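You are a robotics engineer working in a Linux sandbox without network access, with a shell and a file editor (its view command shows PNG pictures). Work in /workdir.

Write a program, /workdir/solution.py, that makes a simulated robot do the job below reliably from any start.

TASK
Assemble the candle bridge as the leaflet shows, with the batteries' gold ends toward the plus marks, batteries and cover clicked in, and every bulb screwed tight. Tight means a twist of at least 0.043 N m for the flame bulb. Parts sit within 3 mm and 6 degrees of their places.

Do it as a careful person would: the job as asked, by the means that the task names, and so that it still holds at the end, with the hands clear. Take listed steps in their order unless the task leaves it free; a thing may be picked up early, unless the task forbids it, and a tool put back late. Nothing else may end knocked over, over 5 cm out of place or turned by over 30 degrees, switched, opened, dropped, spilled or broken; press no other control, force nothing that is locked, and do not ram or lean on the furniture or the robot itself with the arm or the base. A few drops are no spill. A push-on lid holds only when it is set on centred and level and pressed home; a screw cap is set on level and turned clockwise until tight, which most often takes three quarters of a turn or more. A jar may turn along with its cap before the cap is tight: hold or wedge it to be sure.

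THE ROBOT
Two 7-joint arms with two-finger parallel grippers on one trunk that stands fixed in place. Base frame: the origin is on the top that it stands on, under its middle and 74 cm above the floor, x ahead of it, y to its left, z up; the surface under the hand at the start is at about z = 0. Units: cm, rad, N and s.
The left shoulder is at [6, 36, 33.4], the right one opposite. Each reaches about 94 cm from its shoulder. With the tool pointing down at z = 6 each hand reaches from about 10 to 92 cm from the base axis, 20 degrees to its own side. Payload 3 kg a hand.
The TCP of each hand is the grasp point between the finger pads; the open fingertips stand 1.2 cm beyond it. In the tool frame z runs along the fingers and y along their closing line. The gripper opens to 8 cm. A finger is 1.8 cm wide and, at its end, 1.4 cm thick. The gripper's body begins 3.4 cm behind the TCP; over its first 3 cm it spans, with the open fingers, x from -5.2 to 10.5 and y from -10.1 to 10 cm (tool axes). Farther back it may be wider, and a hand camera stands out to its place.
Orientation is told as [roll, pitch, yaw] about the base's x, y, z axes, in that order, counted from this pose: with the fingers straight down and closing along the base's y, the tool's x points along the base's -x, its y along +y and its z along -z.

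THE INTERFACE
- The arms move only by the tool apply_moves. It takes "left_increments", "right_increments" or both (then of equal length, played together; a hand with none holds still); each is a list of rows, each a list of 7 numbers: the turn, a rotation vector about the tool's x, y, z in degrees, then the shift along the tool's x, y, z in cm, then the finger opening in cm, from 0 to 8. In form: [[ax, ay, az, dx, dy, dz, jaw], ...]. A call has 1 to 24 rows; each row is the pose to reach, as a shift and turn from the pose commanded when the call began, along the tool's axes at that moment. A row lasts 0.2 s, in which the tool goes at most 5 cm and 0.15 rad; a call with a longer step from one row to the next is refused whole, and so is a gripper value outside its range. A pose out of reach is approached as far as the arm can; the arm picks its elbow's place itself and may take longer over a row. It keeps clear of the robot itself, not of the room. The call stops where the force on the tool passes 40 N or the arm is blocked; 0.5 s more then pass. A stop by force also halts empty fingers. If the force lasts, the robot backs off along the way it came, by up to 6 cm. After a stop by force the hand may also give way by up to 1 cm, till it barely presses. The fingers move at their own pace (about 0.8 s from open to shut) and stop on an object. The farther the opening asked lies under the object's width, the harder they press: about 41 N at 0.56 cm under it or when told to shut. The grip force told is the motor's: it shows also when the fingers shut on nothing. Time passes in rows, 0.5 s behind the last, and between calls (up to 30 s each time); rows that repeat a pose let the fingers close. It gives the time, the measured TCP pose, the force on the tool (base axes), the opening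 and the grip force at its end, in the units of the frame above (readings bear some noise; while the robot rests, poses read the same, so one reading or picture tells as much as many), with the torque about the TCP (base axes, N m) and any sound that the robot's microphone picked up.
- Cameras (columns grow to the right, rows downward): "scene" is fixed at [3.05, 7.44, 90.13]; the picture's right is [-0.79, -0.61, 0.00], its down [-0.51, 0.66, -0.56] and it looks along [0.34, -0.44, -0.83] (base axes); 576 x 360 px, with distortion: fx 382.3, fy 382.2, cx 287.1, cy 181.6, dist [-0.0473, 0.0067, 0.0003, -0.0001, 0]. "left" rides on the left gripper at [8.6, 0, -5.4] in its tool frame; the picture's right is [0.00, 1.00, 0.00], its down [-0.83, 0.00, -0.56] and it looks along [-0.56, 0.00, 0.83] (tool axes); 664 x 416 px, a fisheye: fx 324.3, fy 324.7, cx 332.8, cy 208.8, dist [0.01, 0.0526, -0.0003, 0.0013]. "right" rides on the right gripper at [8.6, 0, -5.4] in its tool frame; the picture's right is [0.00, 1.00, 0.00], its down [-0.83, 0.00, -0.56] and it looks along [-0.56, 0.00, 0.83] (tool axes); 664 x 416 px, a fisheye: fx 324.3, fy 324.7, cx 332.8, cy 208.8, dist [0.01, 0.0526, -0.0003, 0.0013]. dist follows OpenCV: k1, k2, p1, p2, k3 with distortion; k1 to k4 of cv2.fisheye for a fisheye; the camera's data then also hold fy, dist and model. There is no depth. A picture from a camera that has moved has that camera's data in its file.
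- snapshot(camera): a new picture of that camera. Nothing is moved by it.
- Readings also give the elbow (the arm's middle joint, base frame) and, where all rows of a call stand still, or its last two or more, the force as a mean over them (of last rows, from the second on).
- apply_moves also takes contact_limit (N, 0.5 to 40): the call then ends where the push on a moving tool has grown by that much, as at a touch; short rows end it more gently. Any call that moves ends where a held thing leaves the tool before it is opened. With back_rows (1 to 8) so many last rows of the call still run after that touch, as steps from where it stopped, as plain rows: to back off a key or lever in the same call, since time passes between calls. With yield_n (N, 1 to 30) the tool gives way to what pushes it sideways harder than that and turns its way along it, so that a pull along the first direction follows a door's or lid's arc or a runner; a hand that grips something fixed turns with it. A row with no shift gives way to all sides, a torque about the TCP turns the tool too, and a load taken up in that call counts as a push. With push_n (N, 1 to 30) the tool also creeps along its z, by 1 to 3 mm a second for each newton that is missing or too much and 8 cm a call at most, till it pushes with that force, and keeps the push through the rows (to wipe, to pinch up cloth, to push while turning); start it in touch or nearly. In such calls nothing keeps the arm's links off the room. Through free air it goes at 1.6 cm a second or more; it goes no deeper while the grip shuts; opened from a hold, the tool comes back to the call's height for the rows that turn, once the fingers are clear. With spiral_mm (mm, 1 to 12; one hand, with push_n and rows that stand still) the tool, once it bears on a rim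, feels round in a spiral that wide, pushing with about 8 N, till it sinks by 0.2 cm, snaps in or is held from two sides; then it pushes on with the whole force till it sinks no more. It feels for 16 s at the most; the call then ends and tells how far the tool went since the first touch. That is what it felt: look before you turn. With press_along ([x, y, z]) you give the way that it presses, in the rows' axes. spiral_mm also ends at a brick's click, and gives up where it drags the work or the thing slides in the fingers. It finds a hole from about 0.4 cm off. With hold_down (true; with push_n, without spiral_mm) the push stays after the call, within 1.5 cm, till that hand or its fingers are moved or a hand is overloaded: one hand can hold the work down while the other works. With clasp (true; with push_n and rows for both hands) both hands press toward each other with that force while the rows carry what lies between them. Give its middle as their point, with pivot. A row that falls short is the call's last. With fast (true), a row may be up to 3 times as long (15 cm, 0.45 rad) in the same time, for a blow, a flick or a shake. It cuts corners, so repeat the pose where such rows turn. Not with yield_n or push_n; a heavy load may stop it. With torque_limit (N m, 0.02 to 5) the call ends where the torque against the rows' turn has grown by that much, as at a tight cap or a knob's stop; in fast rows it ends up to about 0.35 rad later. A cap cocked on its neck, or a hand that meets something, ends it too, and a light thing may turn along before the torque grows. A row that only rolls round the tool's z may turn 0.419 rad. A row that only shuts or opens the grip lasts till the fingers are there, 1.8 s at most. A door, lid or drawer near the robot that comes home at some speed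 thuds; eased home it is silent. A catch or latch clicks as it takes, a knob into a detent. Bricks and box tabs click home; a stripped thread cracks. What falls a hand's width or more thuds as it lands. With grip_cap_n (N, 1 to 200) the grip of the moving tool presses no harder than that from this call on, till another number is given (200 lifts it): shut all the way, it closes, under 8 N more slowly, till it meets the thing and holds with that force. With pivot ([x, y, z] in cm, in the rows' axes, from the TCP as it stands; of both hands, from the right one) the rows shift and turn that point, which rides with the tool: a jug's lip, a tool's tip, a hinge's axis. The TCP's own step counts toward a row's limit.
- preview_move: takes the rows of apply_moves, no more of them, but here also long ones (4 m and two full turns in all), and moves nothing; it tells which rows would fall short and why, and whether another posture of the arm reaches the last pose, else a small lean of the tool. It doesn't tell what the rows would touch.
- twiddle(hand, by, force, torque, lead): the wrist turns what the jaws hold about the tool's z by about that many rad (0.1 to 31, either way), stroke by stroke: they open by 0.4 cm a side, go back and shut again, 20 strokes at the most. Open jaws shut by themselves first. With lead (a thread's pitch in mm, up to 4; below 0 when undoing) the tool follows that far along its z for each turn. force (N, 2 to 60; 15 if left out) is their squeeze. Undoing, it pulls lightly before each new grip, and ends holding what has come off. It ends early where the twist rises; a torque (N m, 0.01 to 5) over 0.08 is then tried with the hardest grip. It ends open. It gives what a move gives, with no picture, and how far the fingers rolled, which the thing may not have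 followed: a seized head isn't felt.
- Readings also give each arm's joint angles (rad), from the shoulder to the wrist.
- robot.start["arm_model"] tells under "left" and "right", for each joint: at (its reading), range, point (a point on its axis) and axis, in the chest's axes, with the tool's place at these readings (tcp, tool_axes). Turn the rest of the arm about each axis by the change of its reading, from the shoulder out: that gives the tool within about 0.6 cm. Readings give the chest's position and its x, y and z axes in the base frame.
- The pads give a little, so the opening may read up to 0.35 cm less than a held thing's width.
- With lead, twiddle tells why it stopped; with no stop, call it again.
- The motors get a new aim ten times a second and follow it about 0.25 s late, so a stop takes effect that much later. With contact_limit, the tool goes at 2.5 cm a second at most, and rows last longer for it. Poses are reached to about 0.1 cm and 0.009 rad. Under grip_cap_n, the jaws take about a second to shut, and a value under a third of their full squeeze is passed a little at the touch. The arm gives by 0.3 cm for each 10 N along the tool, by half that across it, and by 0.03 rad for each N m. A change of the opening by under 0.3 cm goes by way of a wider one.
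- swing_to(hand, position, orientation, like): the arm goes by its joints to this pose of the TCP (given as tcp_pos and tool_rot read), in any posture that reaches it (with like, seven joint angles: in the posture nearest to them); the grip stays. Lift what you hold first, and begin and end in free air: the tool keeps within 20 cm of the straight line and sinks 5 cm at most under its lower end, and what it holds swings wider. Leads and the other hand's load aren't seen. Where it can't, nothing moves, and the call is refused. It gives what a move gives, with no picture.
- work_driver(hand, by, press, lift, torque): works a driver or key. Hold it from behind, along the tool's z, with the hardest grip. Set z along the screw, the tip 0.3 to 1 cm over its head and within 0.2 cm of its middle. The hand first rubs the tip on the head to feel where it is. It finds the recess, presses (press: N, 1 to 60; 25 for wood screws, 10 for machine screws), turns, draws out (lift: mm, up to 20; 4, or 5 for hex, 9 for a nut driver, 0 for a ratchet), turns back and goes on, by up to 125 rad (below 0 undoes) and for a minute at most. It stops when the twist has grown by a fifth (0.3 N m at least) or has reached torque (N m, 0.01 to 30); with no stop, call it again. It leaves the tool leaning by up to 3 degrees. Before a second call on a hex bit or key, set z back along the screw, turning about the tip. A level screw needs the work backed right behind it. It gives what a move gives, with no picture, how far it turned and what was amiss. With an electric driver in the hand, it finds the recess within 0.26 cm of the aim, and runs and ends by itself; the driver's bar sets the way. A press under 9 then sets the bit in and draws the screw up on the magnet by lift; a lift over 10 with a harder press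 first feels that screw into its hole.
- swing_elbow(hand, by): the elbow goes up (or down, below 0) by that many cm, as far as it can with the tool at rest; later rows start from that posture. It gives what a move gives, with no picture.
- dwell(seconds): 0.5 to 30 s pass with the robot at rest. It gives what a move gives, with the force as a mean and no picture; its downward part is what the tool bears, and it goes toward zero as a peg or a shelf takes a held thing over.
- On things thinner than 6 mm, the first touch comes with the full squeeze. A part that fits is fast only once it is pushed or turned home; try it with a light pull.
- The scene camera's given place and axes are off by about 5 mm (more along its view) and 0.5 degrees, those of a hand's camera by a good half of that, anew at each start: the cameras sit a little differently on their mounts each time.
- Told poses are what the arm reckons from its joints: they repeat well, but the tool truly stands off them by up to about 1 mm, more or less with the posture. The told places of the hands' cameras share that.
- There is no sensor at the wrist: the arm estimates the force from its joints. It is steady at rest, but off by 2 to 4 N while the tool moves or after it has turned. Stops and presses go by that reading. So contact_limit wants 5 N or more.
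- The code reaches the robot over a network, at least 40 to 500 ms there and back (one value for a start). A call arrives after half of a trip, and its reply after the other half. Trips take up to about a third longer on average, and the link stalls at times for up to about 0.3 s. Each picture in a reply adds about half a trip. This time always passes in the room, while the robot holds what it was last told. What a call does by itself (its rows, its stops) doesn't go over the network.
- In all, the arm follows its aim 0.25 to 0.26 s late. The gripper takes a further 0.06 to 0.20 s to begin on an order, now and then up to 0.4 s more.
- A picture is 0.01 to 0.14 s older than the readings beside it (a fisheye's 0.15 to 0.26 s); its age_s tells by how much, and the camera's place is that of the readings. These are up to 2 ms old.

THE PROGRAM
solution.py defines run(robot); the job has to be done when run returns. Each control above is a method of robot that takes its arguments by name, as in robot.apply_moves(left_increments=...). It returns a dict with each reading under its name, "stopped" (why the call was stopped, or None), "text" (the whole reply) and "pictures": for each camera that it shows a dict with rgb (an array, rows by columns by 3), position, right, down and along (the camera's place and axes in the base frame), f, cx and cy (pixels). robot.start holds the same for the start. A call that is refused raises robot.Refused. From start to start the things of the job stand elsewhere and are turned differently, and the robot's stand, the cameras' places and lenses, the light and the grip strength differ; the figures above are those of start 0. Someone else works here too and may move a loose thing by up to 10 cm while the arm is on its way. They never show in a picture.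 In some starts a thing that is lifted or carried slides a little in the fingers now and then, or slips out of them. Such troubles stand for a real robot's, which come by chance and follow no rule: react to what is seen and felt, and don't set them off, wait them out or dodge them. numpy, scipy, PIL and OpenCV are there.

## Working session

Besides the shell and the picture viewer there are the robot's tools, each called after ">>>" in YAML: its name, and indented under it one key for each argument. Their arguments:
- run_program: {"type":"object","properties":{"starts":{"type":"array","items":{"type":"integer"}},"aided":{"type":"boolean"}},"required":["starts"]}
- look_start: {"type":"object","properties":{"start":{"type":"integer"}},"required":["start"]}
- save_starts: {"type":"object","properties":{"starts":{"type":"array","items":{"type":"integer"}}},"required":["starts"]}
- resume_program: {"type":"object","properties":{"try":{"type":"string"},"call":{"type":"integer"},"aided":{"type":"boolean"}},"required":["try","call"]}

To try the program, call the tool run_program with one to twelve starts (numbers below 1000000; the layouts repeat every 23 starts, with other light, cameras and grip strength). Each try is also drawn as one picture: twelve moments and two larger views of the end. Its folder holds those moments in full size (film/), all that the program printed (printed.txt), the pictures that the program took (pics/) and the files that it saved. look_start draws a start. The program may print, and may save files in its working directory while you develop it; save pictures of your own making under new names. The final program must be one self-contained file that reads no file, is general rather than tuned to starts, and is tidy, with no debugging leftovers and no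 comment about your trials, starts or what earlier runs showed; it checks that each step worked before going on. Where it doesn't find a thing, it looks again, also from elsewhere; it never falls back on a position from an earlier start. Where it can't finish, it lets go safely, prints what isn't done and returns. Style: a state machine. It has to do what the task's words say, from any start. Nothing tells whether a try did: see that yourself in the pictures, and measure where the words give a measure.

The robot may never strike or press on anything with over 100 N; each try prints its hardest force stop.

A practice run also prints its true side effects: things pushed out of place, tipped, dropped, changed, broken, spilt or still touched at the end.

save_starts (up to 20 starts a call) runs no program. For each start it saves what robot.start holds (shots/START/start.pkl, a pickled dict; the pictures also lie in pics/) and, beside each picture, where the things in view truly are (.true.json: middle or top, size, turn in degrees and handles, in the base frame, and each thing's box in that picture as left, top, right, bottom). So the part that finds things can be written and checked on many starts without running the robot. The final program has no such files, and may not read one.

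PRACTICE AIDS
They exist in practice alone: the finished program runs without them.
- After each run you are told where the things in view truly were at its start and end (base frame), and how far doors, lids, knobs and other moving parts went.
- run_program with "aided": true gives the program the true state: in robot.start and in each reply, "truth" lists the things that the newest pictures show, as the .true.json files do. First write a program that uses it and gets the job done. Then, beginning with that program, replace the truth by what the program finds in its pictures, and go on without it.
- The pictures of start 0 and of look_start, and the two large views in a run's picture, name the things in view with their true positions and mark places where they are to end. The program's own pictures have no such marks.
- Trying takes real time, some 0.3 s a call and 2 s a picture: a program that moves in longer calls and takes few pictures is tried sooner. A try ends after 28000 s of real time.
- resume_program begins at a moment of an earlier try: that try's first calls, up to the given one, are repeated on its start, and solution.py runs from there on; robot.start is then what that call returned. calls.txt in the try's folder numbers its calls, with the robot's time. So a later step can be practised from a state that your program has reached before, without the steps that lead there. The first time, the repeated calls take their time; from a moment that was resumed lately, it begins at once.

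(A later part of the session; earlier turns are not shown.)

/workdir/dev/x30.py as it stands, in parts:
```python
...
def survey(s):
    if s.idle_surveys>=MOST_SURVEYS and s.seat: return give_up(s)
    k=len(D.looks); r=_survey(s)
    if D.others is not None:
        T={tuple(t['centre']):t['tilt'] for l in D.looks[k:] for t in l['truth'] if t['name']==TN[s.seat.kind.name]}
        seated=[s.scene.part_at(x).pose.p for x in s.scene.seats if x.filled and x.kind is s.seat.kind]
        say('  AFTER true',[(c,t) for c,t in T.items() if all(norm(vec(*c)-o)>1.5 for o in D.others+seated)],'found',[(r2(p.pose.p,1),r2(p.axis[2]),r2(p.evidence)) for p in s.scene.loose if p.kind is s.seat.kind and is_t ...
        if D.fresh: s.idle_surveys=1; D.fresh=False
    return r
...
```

>>> run_program:
  starts: [141,145,148,151,153,157,159,158,139,144]
  aided: true

```text
start 141: the program ran to its end; ended at 1260 s after 703 calls; force stops 0; side effects: none; picture: runs/030_start141/film.png
truly, at the start (base frame, cm): candle bridge middle [36.3, -9.2, 7.4], turned -86.0 degrees; candle sleeve middle [52.1, 16.4, 2.9], turned -77.0 degrees; drip ring middle [58.4, 27.1, 0.6], turned -38.0 degrees; candle sleeve middle [30.0, 25.3, 1.0], turned 36.0 degrees; candle sleeve middle [51.9, 23.1, 2.9], turned -168.0 degrees; drip ring middle [34.5, 20.9, 0.6], turned 73.0 degrees; candle sleeve middle [44.8, 25.9, 2.9], turned -60.0 degrees; flame bulb middle [22.5, -4.5, 2.6], turned -74.0 degrees; flame bulb middle [49.3, -15.9, 2.6], turned -127.0 degrees; flame bulb middle [48.5, -1.0, 2.6], turned 147.0 degrees; flame bulb middle [42.6, -46.9, 2.6], turned 91.0 degrees; battery middle [21.3, -17.7, 1.3], turned -79.0 degrees; battery middle [48.5, -48.3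, 1.3], turned 78.0 degrees; battery cover middle [31.5, -43.8, 1.6], turned -8.0 degrees; bridge leaflet middle [63.9, -12.5, 13.3], turned -90.0 degrees; battery rest middle [45.8, -40.0, 0.6], turned -90.0 degrees
truly, at the end (base frame, cm): candle bridge middle [36.3, -9.2, 7.4], turned -86.0 degrees; drip ring middle [10.5, -6.0, 0.6], turned -92.0 degrees; candle sleeve middle [52.1, 16.4, 2.9], turned -77.0 degrees; drip ring middle [39.3, -2.9, 6.2], turned -84.0 degrees; candle sleeve middle [51.9, 23.1, 2.9], turned -168.0 degrees; drip ring middle [38.9, 3.0, 4.0], turned -177.0 degrees; candle sleeve middle [44.8, 25.9, 2.9], turned -60.0 degrees; drip ring middle [18.7, 30.4, 0.6], turned 119.0 degrees; candle sleeve middle [22.7, 23.1, 2.9], turned -113.0 degrees; flame bulb middle [22.5, -4.5, 2.6], turned -74.0 degrees; flame bulb middle [49.3, -15.9, 2.6], turned -127.0 degrees; flame bulb middle [48.5, -1.0, 2.6], turned 147.0 degrees; flame bulb middle [42.6, -46.9, 2.6], turned 91.0 degrees; flame bulb middle [7.7, -15.5, 2.6], turned -91.0 degrees; battery middle [32.9, -12.3, 2.5], turned -86.0 degrees; battery middle [32.5, -6.7, 2.5], turned -85.0 degrees
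carry: injected
done: battery at -3 cm
pick: injected
pick: the fingers closed to 0.0 cm at the battery
carry: injected
done: battery at +3 cm
carry: injected
carry: injected
pick: stopped in row 4 (left hand): the held thing left the tool; the commanded pose is now the measured one
insert: the cover does not go onto its place
the cover at +0 cm is not on its seat
no way to the cover at +0 cm yet
carry: injected
pick: the hand met something on its way to the drip ring
pick: the hand met something on its way to the drip ring
pick: the hand met something on its way to the drip ring
done: drip ring at -12 cm
pick: injected
done: drip ring at -6 cm
the candle bridge is assembled

start 145: the program ran to its end; ended at 1424 s after 634 calls; force stops 0; side effects: none; picture: runs/030_start145/film.png
truly, at the start (base frame, cm): candle bridge middle [23.3, -1.0, 7.4], turned 28.0 degrees; drip ring middle [15.9, 17.1, 0.6], turned -146.0 degrees; candle sleeve middle [23.5, 27.6, 2.9], turned -147.0 degrees; drip ring middle [29.2, 38.7, 0.6], turned 70.0 degrees; candle sleeve middle [42.8, 32.9, 2.9], turned -68.0 degrees; drip ring middle [51.7, 31.3, 0.6], turned 110.0 degrees; candle sleeve middle [49.3, 11.9, 2.9], turned 37.0 degrees; drip ring middle [63.6, 27.9, 0.6], turned -29.0 degrees; drip ring middle [36.2, 33.6, 0.6], turned 170.0 degrees; candle sleeve middle [43.7, 17.0, 2.9], turned 134.0 degrees; flame bulb middle [47.5, -3.3, 2.6], turned 135.0 degrees; flame bulb middle [45.6, -12.1, 2.6], turned 9.0 degrees; flame bulb middle [36.9, -32.9, 2.6], turned 128.0 degrees; flame bulb middle [44.4, 9.9, 2.6], turned -50.0 degrees; battery middle [54.4, -28.9, 1.3], turned -50.0 degrees; battery middle [59.4, -38.2, 1.3], turned 169.0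 degrees
truly, at the end (base frame, cm): candle bridge middle [23.3, -1.0, 7.4], turned 28.0 degrees; drip ring middle [13.2, 3.7, 0.6], turned -77.0 degrees; candle sleeve middle [21.7, 2.0, 11.8], turned 149.0 degrees; drip ring middle [21.7, 2.1, 8.4], turned 176.0 degrees; candle sleeve middle [16.5, -0.7, 9.6], turned -97.0 degrees; drip ring middle [16.4, -0.8, 6.2], turned 43.0 degrees; candle sleeve middle [49.3, 11.9, 2.9], turned 37.0 degrees; drip ring middle [63.6, 27.9, 0.6], turned -29.0 degrees; candle sleeve middle [36.1, -10.0, 1.0], turned -135.0 degrees; drip ring middle [32.3, 7.7, 4.0], turned 20.0 degrees; candle sleeve middle [32.3, 7.7, 7.4], turned 172.0 degrees; flame bulb middle [7.6, -17.5, 2.6], turned 85.0 degrees; flame bulb middle [47.5, -3.3, 2.6], turned 135.0 degrees; flame bulb middle [45.6, -12.1, 2.6], turned 9.0 degrees; flame bulb middle [36.9, -32.9, 2.6], turned 128.0 degrees; flame bulb middle [44.4, 9.9, 2.6], turned -50.0 degrees
carry: injected
no way to the drip ring at -12 cm yet
no way to the drip ring at -12 cm yet
no way to the drip ring at -12 cm yet
pick: injected
done: drip ring at +12 cm
carry: injected
done: drip ring at -6 cm
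pick: injected
done: drip ring at +0 cm
pick: injected
done: sleeve at +12 cm
pick: injected
done: sleeve at -6 cm
pick: injected
done: sleeve at +0 cm
the candle bridge is assembled

start 148: the program ran to its end; ended at 1633 s after 1110 calls; force stops 0; side effects: none; picture: runs/030_start148/film.png
truly, at the start (base frame, cm): candle bridge middle [33.1, -9.9, 7.4], turned -89.0 degrees; drip ring middle [46.0, 4.1, 0.6], turned -46.0 degrees; candle sleeve middle [34.4, 12.4, 4.1], turned -43.0 degrees; candle sleeve middle [60.8, 23.9, 2.9], turned -118.0 degrees; drip ring middle [58.2, 19.9, 0.6], turned 70.0 degrees; candle sleeve middle [19.6, 10.2, 2.9], turned -71.0 degrees; drip ring middle [46.0, -18.1, 0.6], turned -9.0 degrees; candle sleeve middle [49.3, 5.7, 2.9], turned -31.0 degrees; drip ring middle [58.3, 27.9, 0.6], turned 159.0 degrees; candle sleeve middle [51.5, 18.4, 2.9], turned 23.0 degrees; flame bulb middle [21.6, -18.2, 2.6], turned 22.0 degrees; flame bulb middle [48.2, -5.0, 2.6], turned 6.0 degrees; flame bulb middle [47.3, -13.0, 2.6], turned 9.0 degrees; flame bulb middle [43.4, -6.8, 2.6], turned -109.0 degrees; battery middle [62.9, -33.5, 1.3], turned -172.0 degrees; battery middle [61.0, -40.9, 1.3], turned -141.0 degrees
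truly, at the end (base frame, cm): candle bridge middle [33.1, -9.9, 7.4], turned -89.0 degrees; drip ring middle [46.0, 4.0, 0.6], turned -48.0 degrees; candle sleeve middle [34.4, 12.4, 4.1], turned -43.0 degrees; drip ring middle [21.4, 27.8, 0.6], turned -59.0 degrees; candle sleeve middle [60.8, 23.9, 2.9], turned -118.0 degrees; drip ring middle [58.2, 19.9, 0.6], turned 70.0 degrees; candle sleeve middle [19.6, 10.2, 2.9], turned -71.0 degrees; drip ring middle [46.0, -18.1, 0.6], turned -9.0 degrees; candle sleeve middle [49.3, 5.7, 2.9], turned -31.0 degrees; drip ring middle [58.3, 27.9, 0.6], turned 159.0 degrees; candle sleeve middle [51.5, 18.4, 2.9], turned 23.0 degrees; flame bulb middle [42.8, 1.4, 1.0], turned -126.0 degrees; flame bulb middle [48.2, -5.0, 2.6], turned 6.0 degrees; flame bulb middle [47.3, -13.0, 2.6], turned 9.0 degrees; flame bulb middle [43.4, -6.8, 2.6], turned -109.0 degrees; battery middle [62.9, -33.5, 1.3], turned -172.0 degrees
carry: no place for the drip ring
carry: no place for the drip ring
carry: no place for the drip ring
carry: no place for the drip ring
carry: no place for the drip ring
carry: no place for the drip ring
carry: no place for the drip ring
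carry: no place for the drip ring
carry: no place for the drip ring
carry: no place for the drip ring
carry: no place for the drip ring
carry: no place for the drip ring
carry: no place for the drip ring
carry: no place for the drip ring
carry: no place for the drip ring
carry: no place for the drip ring
carry: no place for the drip ring
carry: no place for the drip ring
carry: no place for the drip ring
carry: no place for the drip ring
carry: no place for the drip ring
carry: no place for the drip ring
carry: no place for the drip ring
carry: no place for the drip ring
carry: no place for the drip ring
carry: no place for the drip ring
carry: no place for the drip ring
carry: no place for the drip ring
carry: no place for the drip ring
carry: no place for the drip ring
carry: no place for the drip ring
carry: no place for the drip ring
carry: no place for the drip ring
carry: no place for the drip ring
carry: no place for the drip ring
carry: no place for the drip ring
carry: no place for the drip ring
carry: no place for the drip ring
carry: no place for the drip ring
carry: no place for the drip ring
carry: no place for the drip ring
carry: no place for the drip ring
carry: no place for the drip ring
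carry: no place for the drip ring
carry: no place for the drip ring
carry: no place for the drip ring
carry: no place for the drip ring
carry: no place for the drip ring
carry: no place for the drip ring
carry: no place for the drip ring
carry: no place for the drip ring
carry: no place for the drip ring
carry: no place for the drip ring
carry: no place for the drip ring
carry: no place for the drip ring
carry: no place for the drip ring
carry: no place for the drip ring
carry: no place for the drip ring
carry: no place for the drip ring
carry: no place for the drip ring
carry: no place for the drip ring
carry: no place for the drip ring
carry: no place for the drip ring
carry: no place for the drip ring
carry: no place for the drip ring
carry: no place for the drip ring
carry: no place for the drip ring
carry: no place for the drip ring
carry: no place for the drip ring
carry: no place for the drip ring
carry: no place for the drip ring
not done: bulb at -12 cm, bulb at +12 cm, bulb at -6 cm, bulb at +6 cm, bulb at +0 cm

start 151: the program ran to its end; ended at 1296 s after 704 calls; force stops 0; side effects: none; picture: runs/030_start151/film.png
truly, at the start (base frame, cm): candle bridge middle [30.8, -7.6, 7.4], turned -85.0 degrees; drip ring middle [8.2, 15.9, 0.6], turned -156.0 degrees; candle sleeve middle [17.6, 26.7, 2.9], turned 101.0 degrees; drip ring middle [17.3, 11.8, 0.6], turned -28.0 degrees; candle sleeve middle [31.9, 29.0, 2.9], turned 81.0 degrees; drip ring middle [29.5, 21.0, 0.6], turned 56.0 degrees; candle sleeve middle [14.2, 13.2, 1.8], turned 58.0 degrees; drip ring middle [48.5, 2.8, 0.6], turned -132.0 degrees; candle sleeve middle [54.4, 30.2, 2.9], turned -98.0 degrees; drip ring middle [65.6, 20.6, 0.6], turned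 11.0 degrees; candle sleeve middle [44.8, 25.3, 2.9], turned -34.0 degrees; flame bulb middle [63.1, -31.9, 2.6], turned 26.0 degrees; flame bulb middle [18.1, -10.3, 2.6], turned -121.0 degrees; flame bulb middle [48.7, -11.8, 2.6], turned -131.0 degrees; flame bulb middle [47.6, -48.3, 2.6], turned -80.0 degrees; flame bulb middle [43.3, -21.1, 2.6], turned -165.0 degrees
truly, at the end (base frame, cm): candle bridge middle [30.8, -7.6, 7.4], turned -85.0 degrees; drip ring middle [33.8, -1.3, 6.2], turned -141.0 degrees; candle sleeve middle [16.3, 35.1, 1.0], turned -11.0 degrees; drip ring middle [17.3, 11.8, 0.6], turned -28.0 degrees; candle sleeve middle [33.8, -1.2, 9.6], turned 99.0 degrees; drip ring middle [35.3, -19.2, 4.0], turned 9.0 degrees; candle sleeve middle [14.2, 13.2, 1.8], turned 58.0 degrees; drip ring middle [33.3, 4.7, 4.0], turned 113.0 degrees; candle sleeve middle [33.3, 4.7, 7.4], turned 172.0 degrees; drip ring middle [34.3, -7.3, 8.4], turned -157.0 degrees; candle sleeve middle [35.4, -19.3, 7.4], turned 173.0 degrees; flame bulb middle [63.1, -31.9, 2.6], turned 26.0 degrees; flame bulb middle [18.1, -10.3, 2.6], turned -121.0 degrees; flame bulb middle [48.7, -11.8, 2.6], turned -131.0 degrees; flame bulb middle [47.6, -48.3, 2.6], turned -80.0 degrees; flame bulb middle [43.3, -21.1, 2.6], turned -165.0 degrees
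carry: injected
done: drip ring at -12 cm
carry: injected
done: drip ring at +12 cm
pick: injected
done: drip ring at -6 cm
carry: injected
done: drip ring at +0 cm
carry: injected
done: sleeve at -12 cm
carry: injected
done: sleeve at +12 cm
carry: injected
done: sleeve at -6 cm
carry: injected
no way to the sleeve at +0 cm yet
no way to the sleeve at +0 cm yet
no way to the sleeve at +0 cm yet
the candle bridge is assembled

start 153: the program ran to its end; ended at 1178 s after 537 calls; force stops 0; side effects: none; picture: runs/030_start153/film.png
truly, at the start (base frame, cm): candle bridge middle [33.3, 1.5, 7.4], turned -90.0 degrees; drip ring middle [25.9, 37.6, 0.6], turned -20.0 degrees; candle sleeve middle [54.4, 39.6, 2.9], turned 130.0 degrees; drip ring middle [20.8, 15.9, 0.6], turned 18.0 degrees; candle sleeve middle [44.8, 13.6, 2.9], turned -4.0 degrees; drip ring middle [14.8, 25.5, 0.6], turned -100.0 degrees; candle sleeve middle [21.1, -4.6, 2.9], turned 10.0 degrees; drip ring middle [66.5, 31.1, 0.6], turned 151.0 degrees; candle sleeve middle [24.7, 32.2, 1.0], turned -6.0 degrees; drip ring middle [37.1, 32.0, 0.6], turned 73.0 degrees; candle sleeve middle [45.7, 33.2, 2.9], turned 47.0 degrees; flame bulb middle [21.1, 4.8, 2.6], turned 52.0 degrees; flame bulb middle [35.3, -29.5, 2.6], turned -138.0 degrees; flame bulb middle [38.1, -40.1, 2.6], turned 111.0 degrees; flame bulb middle [16.0, -5.3, 2.6], turned -142.0 degrees; flame bulb middle [49.7, -34.2, 3.4], turned -28.0 degrees
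truly, at the end (base frame, cm): candle bridge middle [33.3, 1.5, 7.4], turned -90.0 degrees; drip ring middle [25.9, 37.6, 0.6], turned -20.0 degrees; drip ring middle [36.8, 13.6, 4.0], turned -82.0 degrees; candle sleeve middle [44.8, 13.6, 2.9], turned -4.0 degrees; drip ring middle [14.8, 25.5, 0.6], turned -100.0 degrees; candle sleeve middle [16.9, -4.1, 2.9], turned 18.0 degrees; drip ring middle [66.5, 31.1, 0.6], turned 151.0 degrees; candle sleeve middle [24.7, 32.2, 1.0], turned -6.0 degrees; drip ring middle [36.7, 7.5, 6.2], turned -92.0 degrees; candle sleeve middle [45.7, 33.2, 2.9], turned 47.0 degrees; flame bulb middle [21.1, 4.8, 2.6], turned 52.0 degrees; flame bulb middle [39.6, -31.8, 1.0], turned -118.0 degrees; flame bulb middle [38.1, -40.1, 2.6], turned 111.0 degrees; flame bulb middle [11.8, -7.2, 1.0], turned -67.0 degrees; flame bulb middle [49.7, -34.2, 3.4], turned -28.0 degrees; battery middle [29.7, 4.3, 2.5], turned -90.0 degrees
carry: injected
carry: injected
done: battery at -3 cm
carry: injected
done: battery at +3 cm
carry: injected
pick: injected
carry: injected
done: drip ring at -12 cm
carry: injected
done: drip ring at -6 cm
the candle bridge is assembled

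start 157: the program ran to its end; ended at 1183 s after 579 calls; force stops 0; side effects: none; picture: runs/030_start157/film.png
truly, at the start (base frame, cm): candle bridge middle [32.7, 2.3, 7.4], turned -89.0 degrees; drip ring middle [23.9, 32.4, 0.6], turned 117.0 degrees; candle sleeve middle [35.9, 22.3, 4.1], turned 60.0 degrees; drip ring middle [8.0, 7.7, 0.6], turned 74.0 degrees; candle sleeve middle [10.2, 10.8, 2.9], turned 147.0 degrees; drip ring middle [16.6, 1.1, 0.6], turned 147.0 degrees; candle sleeve middle [17.2, 29.3, 2.9], turned 88.0 degrees; drip ring middle [44.3, 7.4, 0.6], turned 82.0 degrees; candle sleeve middle [47.4, 15.7, 2.9], turned -151.0 degrees; drip ring middle [44.1, 14.6, 0.6], turned -146.0 degrees; candle sleeve middle [50.8, 37.1, 2.9], turned -152.0 degrees; flame bulb middle [28.4, -26.7, 2.6], turned -1.0 degrees; flame bulb middle [20.5, -8.7, 2.6], turned -54.0 degrees; flame bulb middle [15.0, -10.1, 2.6], turned 25.0 degrees; flame bulb middle [45.4, -10.0, 2.6], turned 105.0 degrees; flame bulb middle [58.2, -25.6, 2.6], turned -135.0 degrees
truly, at the end (base frame, cm): candle bridge middle [32.7, 2.3, 7.4], turned -89.0 degrees; drip ring middle [36.1, 14.4, 4.0], turned 64.0 degrees; candle sleeve middle [36.1, 8.4, 9.6], turned 7.0 degrees; drip ring middle [8.0, 7.7, 0.6], turned 74.0 degrees; candle sleeve middle [36.1, 2.4, 11.8], turned 113.0 degrees; drip ring middle [36.3, -9.6, 4.0], turned -160.0 degrees; candle sleeve middle [17.2, 29.3, 2.9], turned 88.0 degrees; drip ring middle [36.1, 8.5, 6.2], turned -61.0 degrees; candle sleeve middle [36.0, 14.4, 7.4], turned 135.0 degrees; drip ring middle [36.1, 2.3, 8.4], turned -52.0 degrees; candle sleeve middle [36.3, -9.6, 7.4], turned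 -57.0 degrees; flame bulb middle [28.4, -26.7, 2.6], turned -1.0 degrees; flame bulb middle [20.5, -8.7, 2.6], turned -54.0 degrees; flame bulb middle [15.0, -10.1, 2.6], turned 25.0 degrees; flame bulb middle [45.4, -10.0, 2.6], turned 105.0 degrees; flame bulb middle [58.2, -25.6, 2.6], turned -135.0 degrees
pick: injected
done: drip ring at -12 cm
carry: injected
done: drip ring at +12 cm
carry: injected
done: drip ring at -6 cm
carry: injected
done: drip ring at +0 cm
pick: injected
done: sleeve at -12 cm
carry: injected
done: sleeve at +12 cm
carry: injected
done: sleeve at -6 cm
carry: injected
done: sleeve at +0 cm
the candle bridge is assembled

start 159: the program ran to its end; ended at 1469 s after 739 calls; force stops 0; side effects: none; picture: runs/030_start159/film.png
truly, at the start (base frame, cm): candle bridge middle [23.6, 0.7, 7.4], turned -90.0 degrees; drip ring middle [11.0, 23.5, 0.6], turned 32.0 degrees; candle sleeve middle [34.7, 6.1, 2.9], turned 141.0 degrees; drip ring middle [43.9, 9.1, 0.6], turned 122.0 degrees; candle sleeve middle [51.6, -0.3, 2.9], turned 7.0 degrees; drip ring middle [10.1, 9.2, 0.6], turned -173.0 degrees; candle sleeve middle [21.1, 29.2, 2.9], turned 14.0 degrees; drip ring middle [36.1, 33.7, 0.6], turned 25.0 degrees; candle sleeve middle [47.1, 28.4, 1.0], turned 176.0 degrees; drip ring middle [55.9, 31.6, 0.6], turned 33.0 degrees; candle sleeve middle [55.1, 40.5, 2.9], turned 167.0 degrees; flame bulb middle [34.8, -16.3, 2.6], turned 81.0 degrees; flame bulb middle [59.5, -29.5, 2.6], turned 170.0 degrees; flame bulb middle [38.5, -8.0, 2.6], turned -144.0 degrees; flame bulb middle [38.1, 10.6, 2.6], turned -97.0 degrees; flame bulb middle [36.9, 0.7, 2.6], turned -120.0 degrees
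truly, at the end (base frame, cm): candle bridge middle [23.7, 0.4, 7.4], turned -90.0 degrees; drip ring middle [11.0, 23.5, 0.6], turned 32.0 degrees; candle sleeve middle [42.1, -8.0, 2.9], turned -91.0 degrees; drip ring middle [43.9, 9.1, 0.6], turned 122.0 degrees; candle sleeve middle [51.6, -0.3, 2.9], turned 7.0 degrees; drip ring middle [40.0, 0.1, 0.6], turned 115.0 degrees; candle sleeve middle [21.1, 29.2, 2.9], turned 14.0 degrees; drip ring middle [36.1, 33.7, 0.6], turned 25.0 degrees; candle sleeve middle [47.1, 28.4, 1.0], turned 176.0 degrees; drip ring middle [55.9, 31.6, 0.6], turned 33.0 degrees; candle sleeve middle [55.1, 40.5, 2.9], turned 167.0 degrees; flame bulb middle [27.2, -11.6, 12.6], turned 107.0 degrees; flame bulb middle [27.1, 12.4, 12.6], turned 111.0 degrees; flame bulb middle [27.2, 0.4, 17.0], turned 174.0 degrees; flame bulb middle [27.2, 6.4, 14.8], turned 135.0 degrees; flame bulb middle [33.3, 3.1, 1.0], turned -13.0 degrees
carry: injected
pick: injected
carry: injected
carry: injected
pick: injected
pick: injected
carry: injected
carry: injected
no way to the bulb at +6 cm yet
no way to the bulb at +6 cm yet
no way to the bulb at +6 cm yet
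pick: injected
carry: injected
the candle bridge is assembled

start 158: the program ran to its end; ended at 1342 s after 664 calls; force stops 0; side effects: none; picture: runs/030_start158/film.png
truly, at the start (base frame, cm): candle bridge middle [33.3, -0.1, 7.4], turned -95.0 degrees; drip ring middle [22.1, 38.8, 0.6], turned -163.0 degrees; candle sleeve middle [20.0, 40.8, 2.9], turned 65.0 degrees; drip ring middle [21.3, 17.0, 0.6], turned 3.0 degrees; candle sleeve middle [25.8, 40.0, 2.9], turned 0.0 degrees; drip ring middle [46.8, -1.6, 0.6], turned 148.0 degrees; candle sleeve middle [17.3, 2.6, 2.9], turned -104.0 degrees; drip ring middle [32.2, 35.7, 0.6], turned -150.0 degrees; candle sleeve middle [15.8, 8.8, 2.9], turned 81.0 degrees; drip ring middle [43.8, 32.3, 0.6], turned -14.0 degrees; candle sleeve middle [22.6, 9.2, 2.9], turned 5.0 degrees; flame bulb middle [9.8, -13.0, 2.6], turned 119.0 degrees; flame bulb middle [57.1, -21.6, 2.6], turned -135.0 degrees; flame bulb middle [23.3, -30.0, 2.6], turned -172.0 degrees; flame bulb middle [12.5, -19.9, 2.6], turned -150.0 degrees; flame bulb middle [19.9, -9.7, 2.6], turned -39.0 degrees
truly, at the end (base frame, cm): candle bridge middle [33.3, -0.1, 7.4], turned -95.0 degrees; drip ring middle [22.1, 38.8, 0.6], turned -163.0 degrees; candle sleeve middle [20.0, 40.8, 2.9], turned 65.0 degrees; drip ring middle [35.8, -12.4, 4.0], turned -27.0 degrees; candle sleeve middle [36.9, -0.4, 11.8], turned 60.0 degrees; drip ring middle [36.8, -0.4, 8.4], turned 138.0 degrees; candle sleeve middle [35.9, -12.4, 7.4], turned 39.0 degrees; drip ring middle [37.7, 11.6, 4.0], turned -92.0 degrees; candle sleeve middle [37.3, 5.6, 9.6], turned -127.0 degrees; drip ring middle [37.3,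 5.6, 6.2], turned 68.0 degrees; candle sleeve middle [37.8, 11.6, 7.4], turned 142.0 degrees; flame bulb middle [9.8, -13.0, 2.6], turned 119.0 degrees; flame bulb middle [57.1, -21.6, 2.6], turned -135.0 degrees; flame bulb middle [23.3, -30.0, 2.6], turned -172.0 degrees; flame bulb middle [12.5, -19.9, 2.6], turned -150.0 degrees; flame bulb middle [19.9, -9.7, 2.6], turned -39.0 degrees
carry: injected
done: drip ring at -12 cm
carry: injected
done: drip ring at +12 cm
carry: injected
done: drip ring at -6 cm
carry: injected
done: drip ring at +0 cm
carry: injected
done: sleeve at -12 cm
carry: injected
done: sleeve at +12 cm
carry: injected
done: sleeve at -6 cm
pick: injected
done: sleeve at +0 cm
the candle bridge is assembled

start 139: the program ran to its end; ended at 1170 s after 563 calls; force stops 0; side effects: none; picture: runs/030_start139/film.png
truly, at the start (base frame, cm): candle bridge middle [35.3, -6.7, 7.4], turned 83.0 degrees; drip ring middle [16.7, 0.6, 0.6], turned -70.0 degrees; candle sleeve middle [27.5, 17.7, 2.9], turned -80.0 degrees; drip ring middle [46.0, 22.8, 0.6], turned -94.0 degrees; candle sleeve middle [52.9, 21.6, 2.9], turned 56.0 degrees; drip ring middle [16.7, 21.9, 0.6], turned -23.0 degrees; candle sleeve middle [51.2, -13.8, 2.9], turned 60.0 degrees; drip ring middle [16.4, 9.4, 0.6], turned 171.0 degrees; candle sleeve middle [17.9, 15.0, 1.0], turned -13.0 degrees; drip ring middle [48.3, 6.7, 0.6], turned -138.0 degrees; candle sleeve middle [42.3, 24.4, 2.9], turned -154.0 degrees; flame bulb middle [48.3, -1.4, 2.6], turned 171.0 degrees; flame bulb middle [48.1, -21.8, 2.6], turned 170.0 degrees; flame bulb middle [18.3, -18.3, 2.6], turned -67.0 degrees; flame bulb middle [7.4, -11.7, 2.6],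 turned -140.0 degrees; flame bulb middle [35.6, -38.4, 2.6], turned 106.0 degrees
truly, at the end (base frame, cm): candle bridge middle [35.1, -6.7, 7.4], turned 82.0 degrees; drip ring middle [30.0, -18.1, 4.0], turned 34.0 degrees; candle sleeve middle [27.5, 17.7, 2.9], turned -80.0 degrees; drip ring middle [46.0, 22.8, 0.6], turned -94.0 degrees; candle sleeve middle [52.9, 21.6, 2.9], turned 56.0 degrees; drip ring middle [16.7, 21.9, 0.6], turned -23.0 degrees; candle sleeve middle [51.2, -13.8, 2.9], turned 60.0 degrees; drip ring middle [16.4, 9.4, 0.6], turned 171.0 degrees; candle sleeve middle [17.9, 15.0, 1.0], turned -13.0 degrees; drip ring middle [30.8, -12.1, 6.2], turned 57.0 degrees; candle sleeve middle [42.3, 24.4, 2.9], turned -154.0 degrees; flame bulb middle [48.3, -1.4, 2.6], turned 171.0 degrees; flame bulb middle [48.1, -21.8, 2.6], turned 170.0 degrees; flame bulb middle [18.3, -18.3, 2.6], turned -67.0 degrees; flame bulb middle [7.4, -11.7, 2.6], turned -140.0 degrees; flame bulb middle [35.6, -38.4, 2.6], turned 106.0 degrees
carry: injected
done: battery at -3 cm
pick: injected
pick: injected
no way to the battery at +3 cm yet
done: battery at +3 cm
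pick: injected
carry: injected
done: cover at +0 cm
pick: injected
done: drip ring at -12 cm
pick: injected
done: drip ring at -6 cm
the candle bridge is assembled

start 144: the program ran to its end; ended at 1231 s after 660 calls; force stops 0; side effects: none; picture: runs/030_start144/film.png
truly, at the start (base frame, cm): candle bridge middle [12.8, -15.8, 7.4], turned 7.0 degrees; drip ring middle [5.8, 18.4, 0.6], turned 123.0 degrees; candle sleeve middle [43.6, 1.9, 2.9], turned 179.0 degrees; drip ring middle [34.7, 20.2, 0.6], turned 3.0 degrees; candle sleeve middle [17.9, 24.1, 2.9], turned 156.0 degrees; drip ring middle [51.6, 20.7, 0.6], turned 105.0 degrees; candle sleeve middle [18.5, -0.1, 2.9], turned -63.0 degrees; drip ring middle [30.2, 7.4, 0.6], turned 10.0 degrees; candle sleeve middle [31.0, 1.0, 2.9], turned 17.0 degrees; drip ring middle [43.9, 23.6, 0.6], turned 163.0 degrees; candle sleeve middle [11.0, 12.4, 2.9], turned -85.0 degrees; flame bulb middle [43.4, -7.5, 2.6], turned 122.0 degrees; flame bulb middle [38.8, -15.8, 2.6], turned 102.0 degrees; flame bulb middle [13.8, -2.2, 2.6], turned 157.0 degrees; flame bulb middle [40.5, -48.8, 2.6], turned -71.0 degrees; flame bulb middle [37.0, -7.4, 2.6], turned -138.0 degrees
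truly, at the end (base frame, cm): candle bridge middle [12.8, -15.7, 7.4], turned 7.0 degrees; drip ring middle [5.8, 18.4, 0.6], turned 123.0 degrees; candle sleeve middle [0.6, -13.8, 7.4], turned 2.0 degrees; drip ring middle [12.5, -12.3, 8.4], turned 154.0 degrees; candle sleeve middle [12.4, -12.3, 11.8], turned -68.0 degrees; drip ring middle [6.5, -12.9, 6.2], turned 16.0 degrees; candle sleeve middle [6.4, -13.0, 9.6], turned -33.0 degrees; drip ring middle [24.4, -10.7, 4.0], turned -155.0 degrees; candle sleeve middle [24.3, -10.7, 7.4], turned 28.0 degrees; drip ring middle [0.4, -13.8, 4.0], turned 92.0 degrees; candle sleeve middle [11.0, 12.4, 2.9], turned -85.0 degrees; flame bulb middle [43.4, -7.5, 2.6], turned 122.0 degrees; flame bulb middle [38.8, -15.8, 2.6], turned 102.0 degrees; flame bulb middle [13.8, -2.2, 2.6], turned 157.0 degrees; flame bulb middle [40.5, -48.8, 2.6], turned -71.0 degrees; flame bulb middle [37.0, -7.4, 2.6], turned -138.0 degrees
carry: injected
done: drip ring at -12 cm
pick: injected
done: drip ring at +12 cm
pick: injected
done: drip ring at -6 cm
carry: injected
done: drip ring at +0 cm
pick: injected
done: sleeve at -12 cm
carry: injected
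done: sleeve at +12 cm
pick: injected
done: sleeve at -6 cm
pick: injected
done: sleeve at +0 cm
the candle bridge is assembled
```

```bash
cd /workdir && for r in runs/030_*; do echo "== $r"; grep "DROP\|AFTER\|RESULT\|TROUBLE\|Traceback" $r/dbg.txt | grep -v "injected" | uniq | sed 's/, /,/g; s/^  //; s/ k [0-9]*$/&/' | awk '/^DROP/{printf "\n%s",$0; next} {printf " | %s",$0} END{print ""}' | sed 's/drip ring/ring/g; s/AFTER true/T/g; s/found/F/g; s/ at [-+0-9]* cm//; s/DROP //; s/RESULT//; s/TROUBLE/!/g; s/\.0\([],)]\)/\1/g' | cut -c1-290 | grep -v "^$"; done
```

```text
== runs/030_start139
battery from [38,-10,13] CARRY | T [] F [] k 11 |  battery OK
battery from [62,-36,8] PICK | T [] F [([62.4,-36.3,1.3],0,0.49)] k 23
battery from [62,-36,8] PICK | T [] F [] k 33 | T [] F [([62.4,-36.1,1.3],0,0.53)] k 41 |  battery OK
cover from [25,-44,8] PICK | T [] F [([24.9,-43.7,1.6],1,0.4)] k 58
cover from [30,-42,13] CARRY | T [] F [([25.8,-43.2,1.6],1,0.33)] k 69 |  cover OK
ring from [17,1,7] PICK | T [((16.7,0.6,0.6),0)] F [([16.7,0.5,0.6],1,0.48)] k 92 |  ring OK
ring from [48,7,6] PICK | T [((48.1,6.7,0.6),0)] F [([48.1,6.7,0.6],1,0.88)] k 108 |  ring OK
== runs/030_start141
battery from [33,-6,19] CARRY | T [] F [] k 11 |  battery OK
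battery from [21,-18,7] PICK | T [] F [([21.1,-17.5,1.3],0,0.56)] k 23 | ! the fingers closed to 0.0 cm at the battery
battery from [27,-19,12] CARRY | T [] F [([20,-23.5,1.3],0,0.58)] k 37 |  battery OK
cover from [24,-13,15] CARRY | T [] F [([23.6,-15.9,1.6],1,0.3)] k 55
cover from [26,-19,16] CARRY | T [] F [([17.9,-21.7,1.5],1,0.23)] k 66 | ! stopped in row 4 (left hand): the held thing left the tool; the commanded pose is now the measured one | T [] F [([17.6,3.5,1.6],1,0.18)] k 83 | ! the cover does not go onto its place | T [] F [] k 110 |  cover LOST
ring from [38,9,15] CARRY | T [((37.2,14.5,1.8),0)] F [([37.1,14.5,2.1],1,0.35)] k 121 | ! the hand met something on its way to the ring |  ring OK
ring from [58,27,6] PICK | T [((58.7,27.1,0.6),0)] F [([58.6,27.1,0.6],1,0.77)] k 143 |  ring OK
== runs/030_start144
ring from [46,24,18] CARRY | T [((46.7,24,0.6),0)] F [([46.6,24,0.6],1,0.88)] k 11 |  ring OK
ring from [30,8,6] PICK | T [((30.2,7.5,0.6),0)] F [([30.1,7.4,0.6],1,0.85)] k 27 |  ring OK
ring from [51,21,7] PICK | T [((51.4,20.7,0.6),0)] F [([51.4,20.7,0.6],1,0.82)] k 43 |  ring OK
ring from [28,-1,15] CARRY | T [((31.6,5.3,0.6),0)] F [([31.5,5.2,0.5],1,0.77)] k 60 |  ring OK
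sleeve from [44,2,9] PICK | T [((43.6,1.9,2.9),0)] F [([43.5,1.9,2.9],1,0.86)] k 76 |  sleeve OK
sleeve from [29,-4,15] CARRY | T [((30.8,0.3,2.9),0)] F [([30.7,0.3,2.9],1,0.79)] k 93 |  sleeve OK
sleeve from [18,-0,11] PICK | T [((18.4,-0.2,2.9),0)] F [([18.3,-0.3,2.9],1,0.77)] k 109 |  sleeve OK
sleeve from [18,24,11] PICK | T [((17.9,24.1,2.9),0)] F [([17.7,24,2.9],1,0.83)] k 125 |  sleeve OK
== runs/030_start145
ring from [12,-0,20] CARRY | T [((13.2,3.7,0.6),0)] F [([13.1,3.7,0.6],1,0.62)] k 11 | T [((13.2,3.7,0.6),0)] F [([13.1,3.7,0.6],1,0.68)] k 25 | T [((13.2,3.7,0.6),0)] F [([13.1,3.7,0.6],1,0.64)] k 33 |  ring LOST
ring from [36,34,7] PICK | T [((36.4,33.6,0.6),0)] F [([36.3,33.5,0.6],1,0.72)] k 43 |  ring OK
ring from [27,1,23] CARRY | T [((44.2,-9.6,0.6),0)] F [([44.1,-9.7,0.6],1,0.77)] k 60 |  ring OK
ring from [29,39,7] PICK | T [((29.1,38.7,0.6),0)] F [([29.1,38.7,0.6],1,0.58)] k 78 |  ring OK
sleeve from [44,17,10] PICK | T [((39.9,16.5,1),90)] F [([39.8,16.5,1.1],0,0.86)] k 94 |  sleeve OK
sleeve from [43,33,10] PICK | T [((42.8,32.9,2.9),0)] F [([42.8,32.8,2.9],1,0.81)] k 110 |  sleeve OK
sleeve from [24,28,10] PICK | T [((23.5,27.7,2.9),0)] F [([23.4,27.6,2.9],1,0.45)] k 126 |  sleeve OK
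== runs/030_start148
bulb from [36,2,19] CARRY | T [((43.4,2.3,1),90)] F [([43.3,2.3,1],0,0.53)] k 11 | ! no place for the ring
== runs/030_start151
ring from [37,3,19] CARRY | T [((42.3,2.2,0.6),0)] F [([42.3,2.2,0.5],1,0.84)] k 11 |  ring OK
ring from [38,-1,19] CARRY | T [((49.9,2.6,0.6),0)] F [([50,2.6,0.6],1,0.9)] k 28 |  ring OK
ring from [8,16,7] PICK | T [((8.4,16,0.6),0)] F [([8.4,15.9,0.6],1,0.77)] k 44 |  ring OK
ring from [65,20,10] CARRY | T [((64.6,20.1,0.6),0)] F [([64.6,20,0.5],1,0.65)] k 63 |  ring OK
sleeve from [43,11,18] CARRY | T [((46.8,23.3,1),90)] F [([46.7,23.3,1.1],0,0.63)] k 80 |  sleeve OK
sleeve from [48,11,14] CARRY | T [((46.5,19,2.9),0)] F [([46.5,19,2.9],1,0.78)] k 97 |  sleeve OK
sleeve from [35,8,22] CARRY | T [((35.5,13.7,4.1),0)] F [([35.5,13.7,4.3],1,0.55)] k 114 |  sleeve OK
sleeve from [18,26,30] CARRY | T [((16.3,35.1,1),90)] F [([16.3,35.1,1.1],0,0.73)] k 131 | T [((16.3,35.1,1),90)] F [([16.2,35.1,1.1],0,0.75)] k 139 | T [((16.3,35.1,1),90)] F [([16.2,35.1,1.1],0,0.73)] k 147 |  sleeve LOST
== runs/030_start153
battery from [31,3,24] CARRY | T [] F [([20.2,-5.4,1.3],0.05,0.5)] k 11
battery from [29,3,21] CARRY | T [] F [([23.5,12.6,1.3],0,0.46)] k 22 |  battery OK
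battery from [30,-1,16] CARRY | T [] F [] k 40 |  battery OK
cover from [28,-28,16] CARRY | T [] F [([29,-25.9,1.6],1,0.15)] k 53 | T [] F [([29.1,-25.8,2.1],0.98,0.18)] k 62 | T [] F [([29.2,-25.8,1.8],0.99,0.17)] k 71
cover from [26,-26,9] PICK |  cover LOST
ring from [35,14,17] CARRY | T [((29.3,15.9,1.8),0)] F [([29.3,15.9,1.9],1,0.85)] k 84 |  ring OK
ring from [38,27,12] CARRY | T [((37,31.4,0.6),0)] F [([37,31.5,0.6],1,0.89)] k 102 |  ring OK
== runs/030_start157
ring from [24,32,7] PICK | T [((23.8,32.4,0.6),0)] F [([23.7,32.5,0.6],1,0.69)] k 10 |  ring OK
ring from [25,-6,13] CARRY | T [((20.3,-2.2,0.6),0)] F [([20.2,-2.2,0.5],1,0.83)] k 27 |  ring OK
ring from [45,7,25] CARRY | T [((45.5,7.2,0.6),0)] F [([45.4,7.2,0.6],1,0.85)] k 44 |  ring OK
ring from [36,2,26] CARRY | T [] F [] k 61 |  ring OK
sleeve from [47,16,10] PICK | T [((47.4,15.6,2.9),0)] F [([47.4,15.5,2.9],1,0.86)] k 72 |  sleeve OK
sleeve from [36,-10,21] CARRY | T [] F [] k 89 |  sleeve OK
sleeve from [36,8,24] CARRY | T [] F [] k 101 |  sleeve OK
sleeve from [10,12,23] CARRY | T [((7.1,16.8,1),90)] F [([7,16.7,1.1],0,0.82)] k 113 |  sleeve OK
== runs/030_start158
ring from [38,18,16] CARRY | T [((25.4,10,0.6),180)] F [([25.4,10,0.5],1,0.83)] k 11 |  ring OK
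ring from [36,-12,18] CARRY | T [] F [] k 28 |  ring OK
ring from [44,20,13] CARRY | T [((49.7,29.1,0.6),0)] F [([49.7,29.1,0.6],1,0.78)] k 40 |  ring OK
ring from [39,-1,27] CARRY | T [((54.1,-15.3,1.9),54)] F [([54.6,-15.8,1.2],0.99,0.41)] k 57 |  ring OK
sleeve from [27,11,14] CARRY | T [((24.1,13,1),90)] F [([24.1,13,1.1],0,0.83)] k 83 |  sleeve OK
sleeve from [21,-3,13] CARRY | T [((18.2,1.1,2.9),0)] F [([18.2,1.1,2.9],1,0.72)] k 100 |  sleeve OK
sleeve from [22,9,14] CARRY | T [((15.9,8.8,2.9),0)] F [([15.9,8.7,2.9],1,0.68)] k 117 |  sleeve OK
sleeve from [26,40,11] PICK | T [((25.8,40,2.9),0)] F [([25.7,40,2.9],1,0.68)] k 133 |  sleeve OK
== runs/030_start159
bulb from [27,13,19] CARRY | T [((13.5,12,1),90)] F [([13.4,12,1],0,0.4)] k 11
ring from [10,9,7] PICK | T [((34.8,-16.3,2.6),0),((59.5,-29.5,2.6),0),((13.5,12,1),90),((38.1,10.6,2.6),0),((36.9,0.7,2.6),0)] F [([34.9,-16.3,2.6],1,0.7),([36.9,0.7,2.6],1,0.62),([38.1,10.6,2.6],1,0.59),([59.5,-29.5,2.6],1,0.54),([13.5,12,1],0,0.38)] k 21 |  bulb OK
bulb from [27,-11,19] CARRY | T [((36.5,-7.5,1),90)] F [([36.5,-7.5,1],0,0.59)] k 37
bulb from [38,-9,19] CARRY | T [((36.9,-7.8,1),90)] F [([36.9,-7.9,1],0,0.56)] k 48 |  bulb OK
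bulb from [38,11,7] PICK | T [((38,10.6,2.6),0)] F [([38,10.6,2.6],1,0.61)] k 66
bulb from [38,11,8] PICK | T [((38,10.6,2.6),0)] F [([38,10.6,2.6],1,0.56)] k 76 |  bulb OK
bulb from [31,-3,18] CARRY | T [((33.4,-1.2,2.6),0)] F [([33.4,-1.2,2.6],1,0.63)] k 92
bulb from [28,-5,23] CARRY | T [((33.3,3.1,1),90)] F [([33.4,3.1,1],0,0.66)] k 103 | T [((33.3,3.1,1),90)] F [([33.3,3.1,1],0,0.62)] k 117 | T [((33.3,3.1,1),90)] F [([33.3,3,1],0,0.62)] k 125 |  bulb LOST
ring from [10,9,7] PICK | T [((13.5,12,1),90),((33.3,3.1,1),90)] F [([33.3,3.1,1],0,0.63),([13.5,12,1],0,0.37)] k 135
ring from [16,12,12] CARRY | T [((13.5,12,1),90),((33.3,3.1,1),90)] F [([33.3,3.1,1],0,0.62),([13.4,11.9,1],0,0.39)] k 146 |  bulb OK
```

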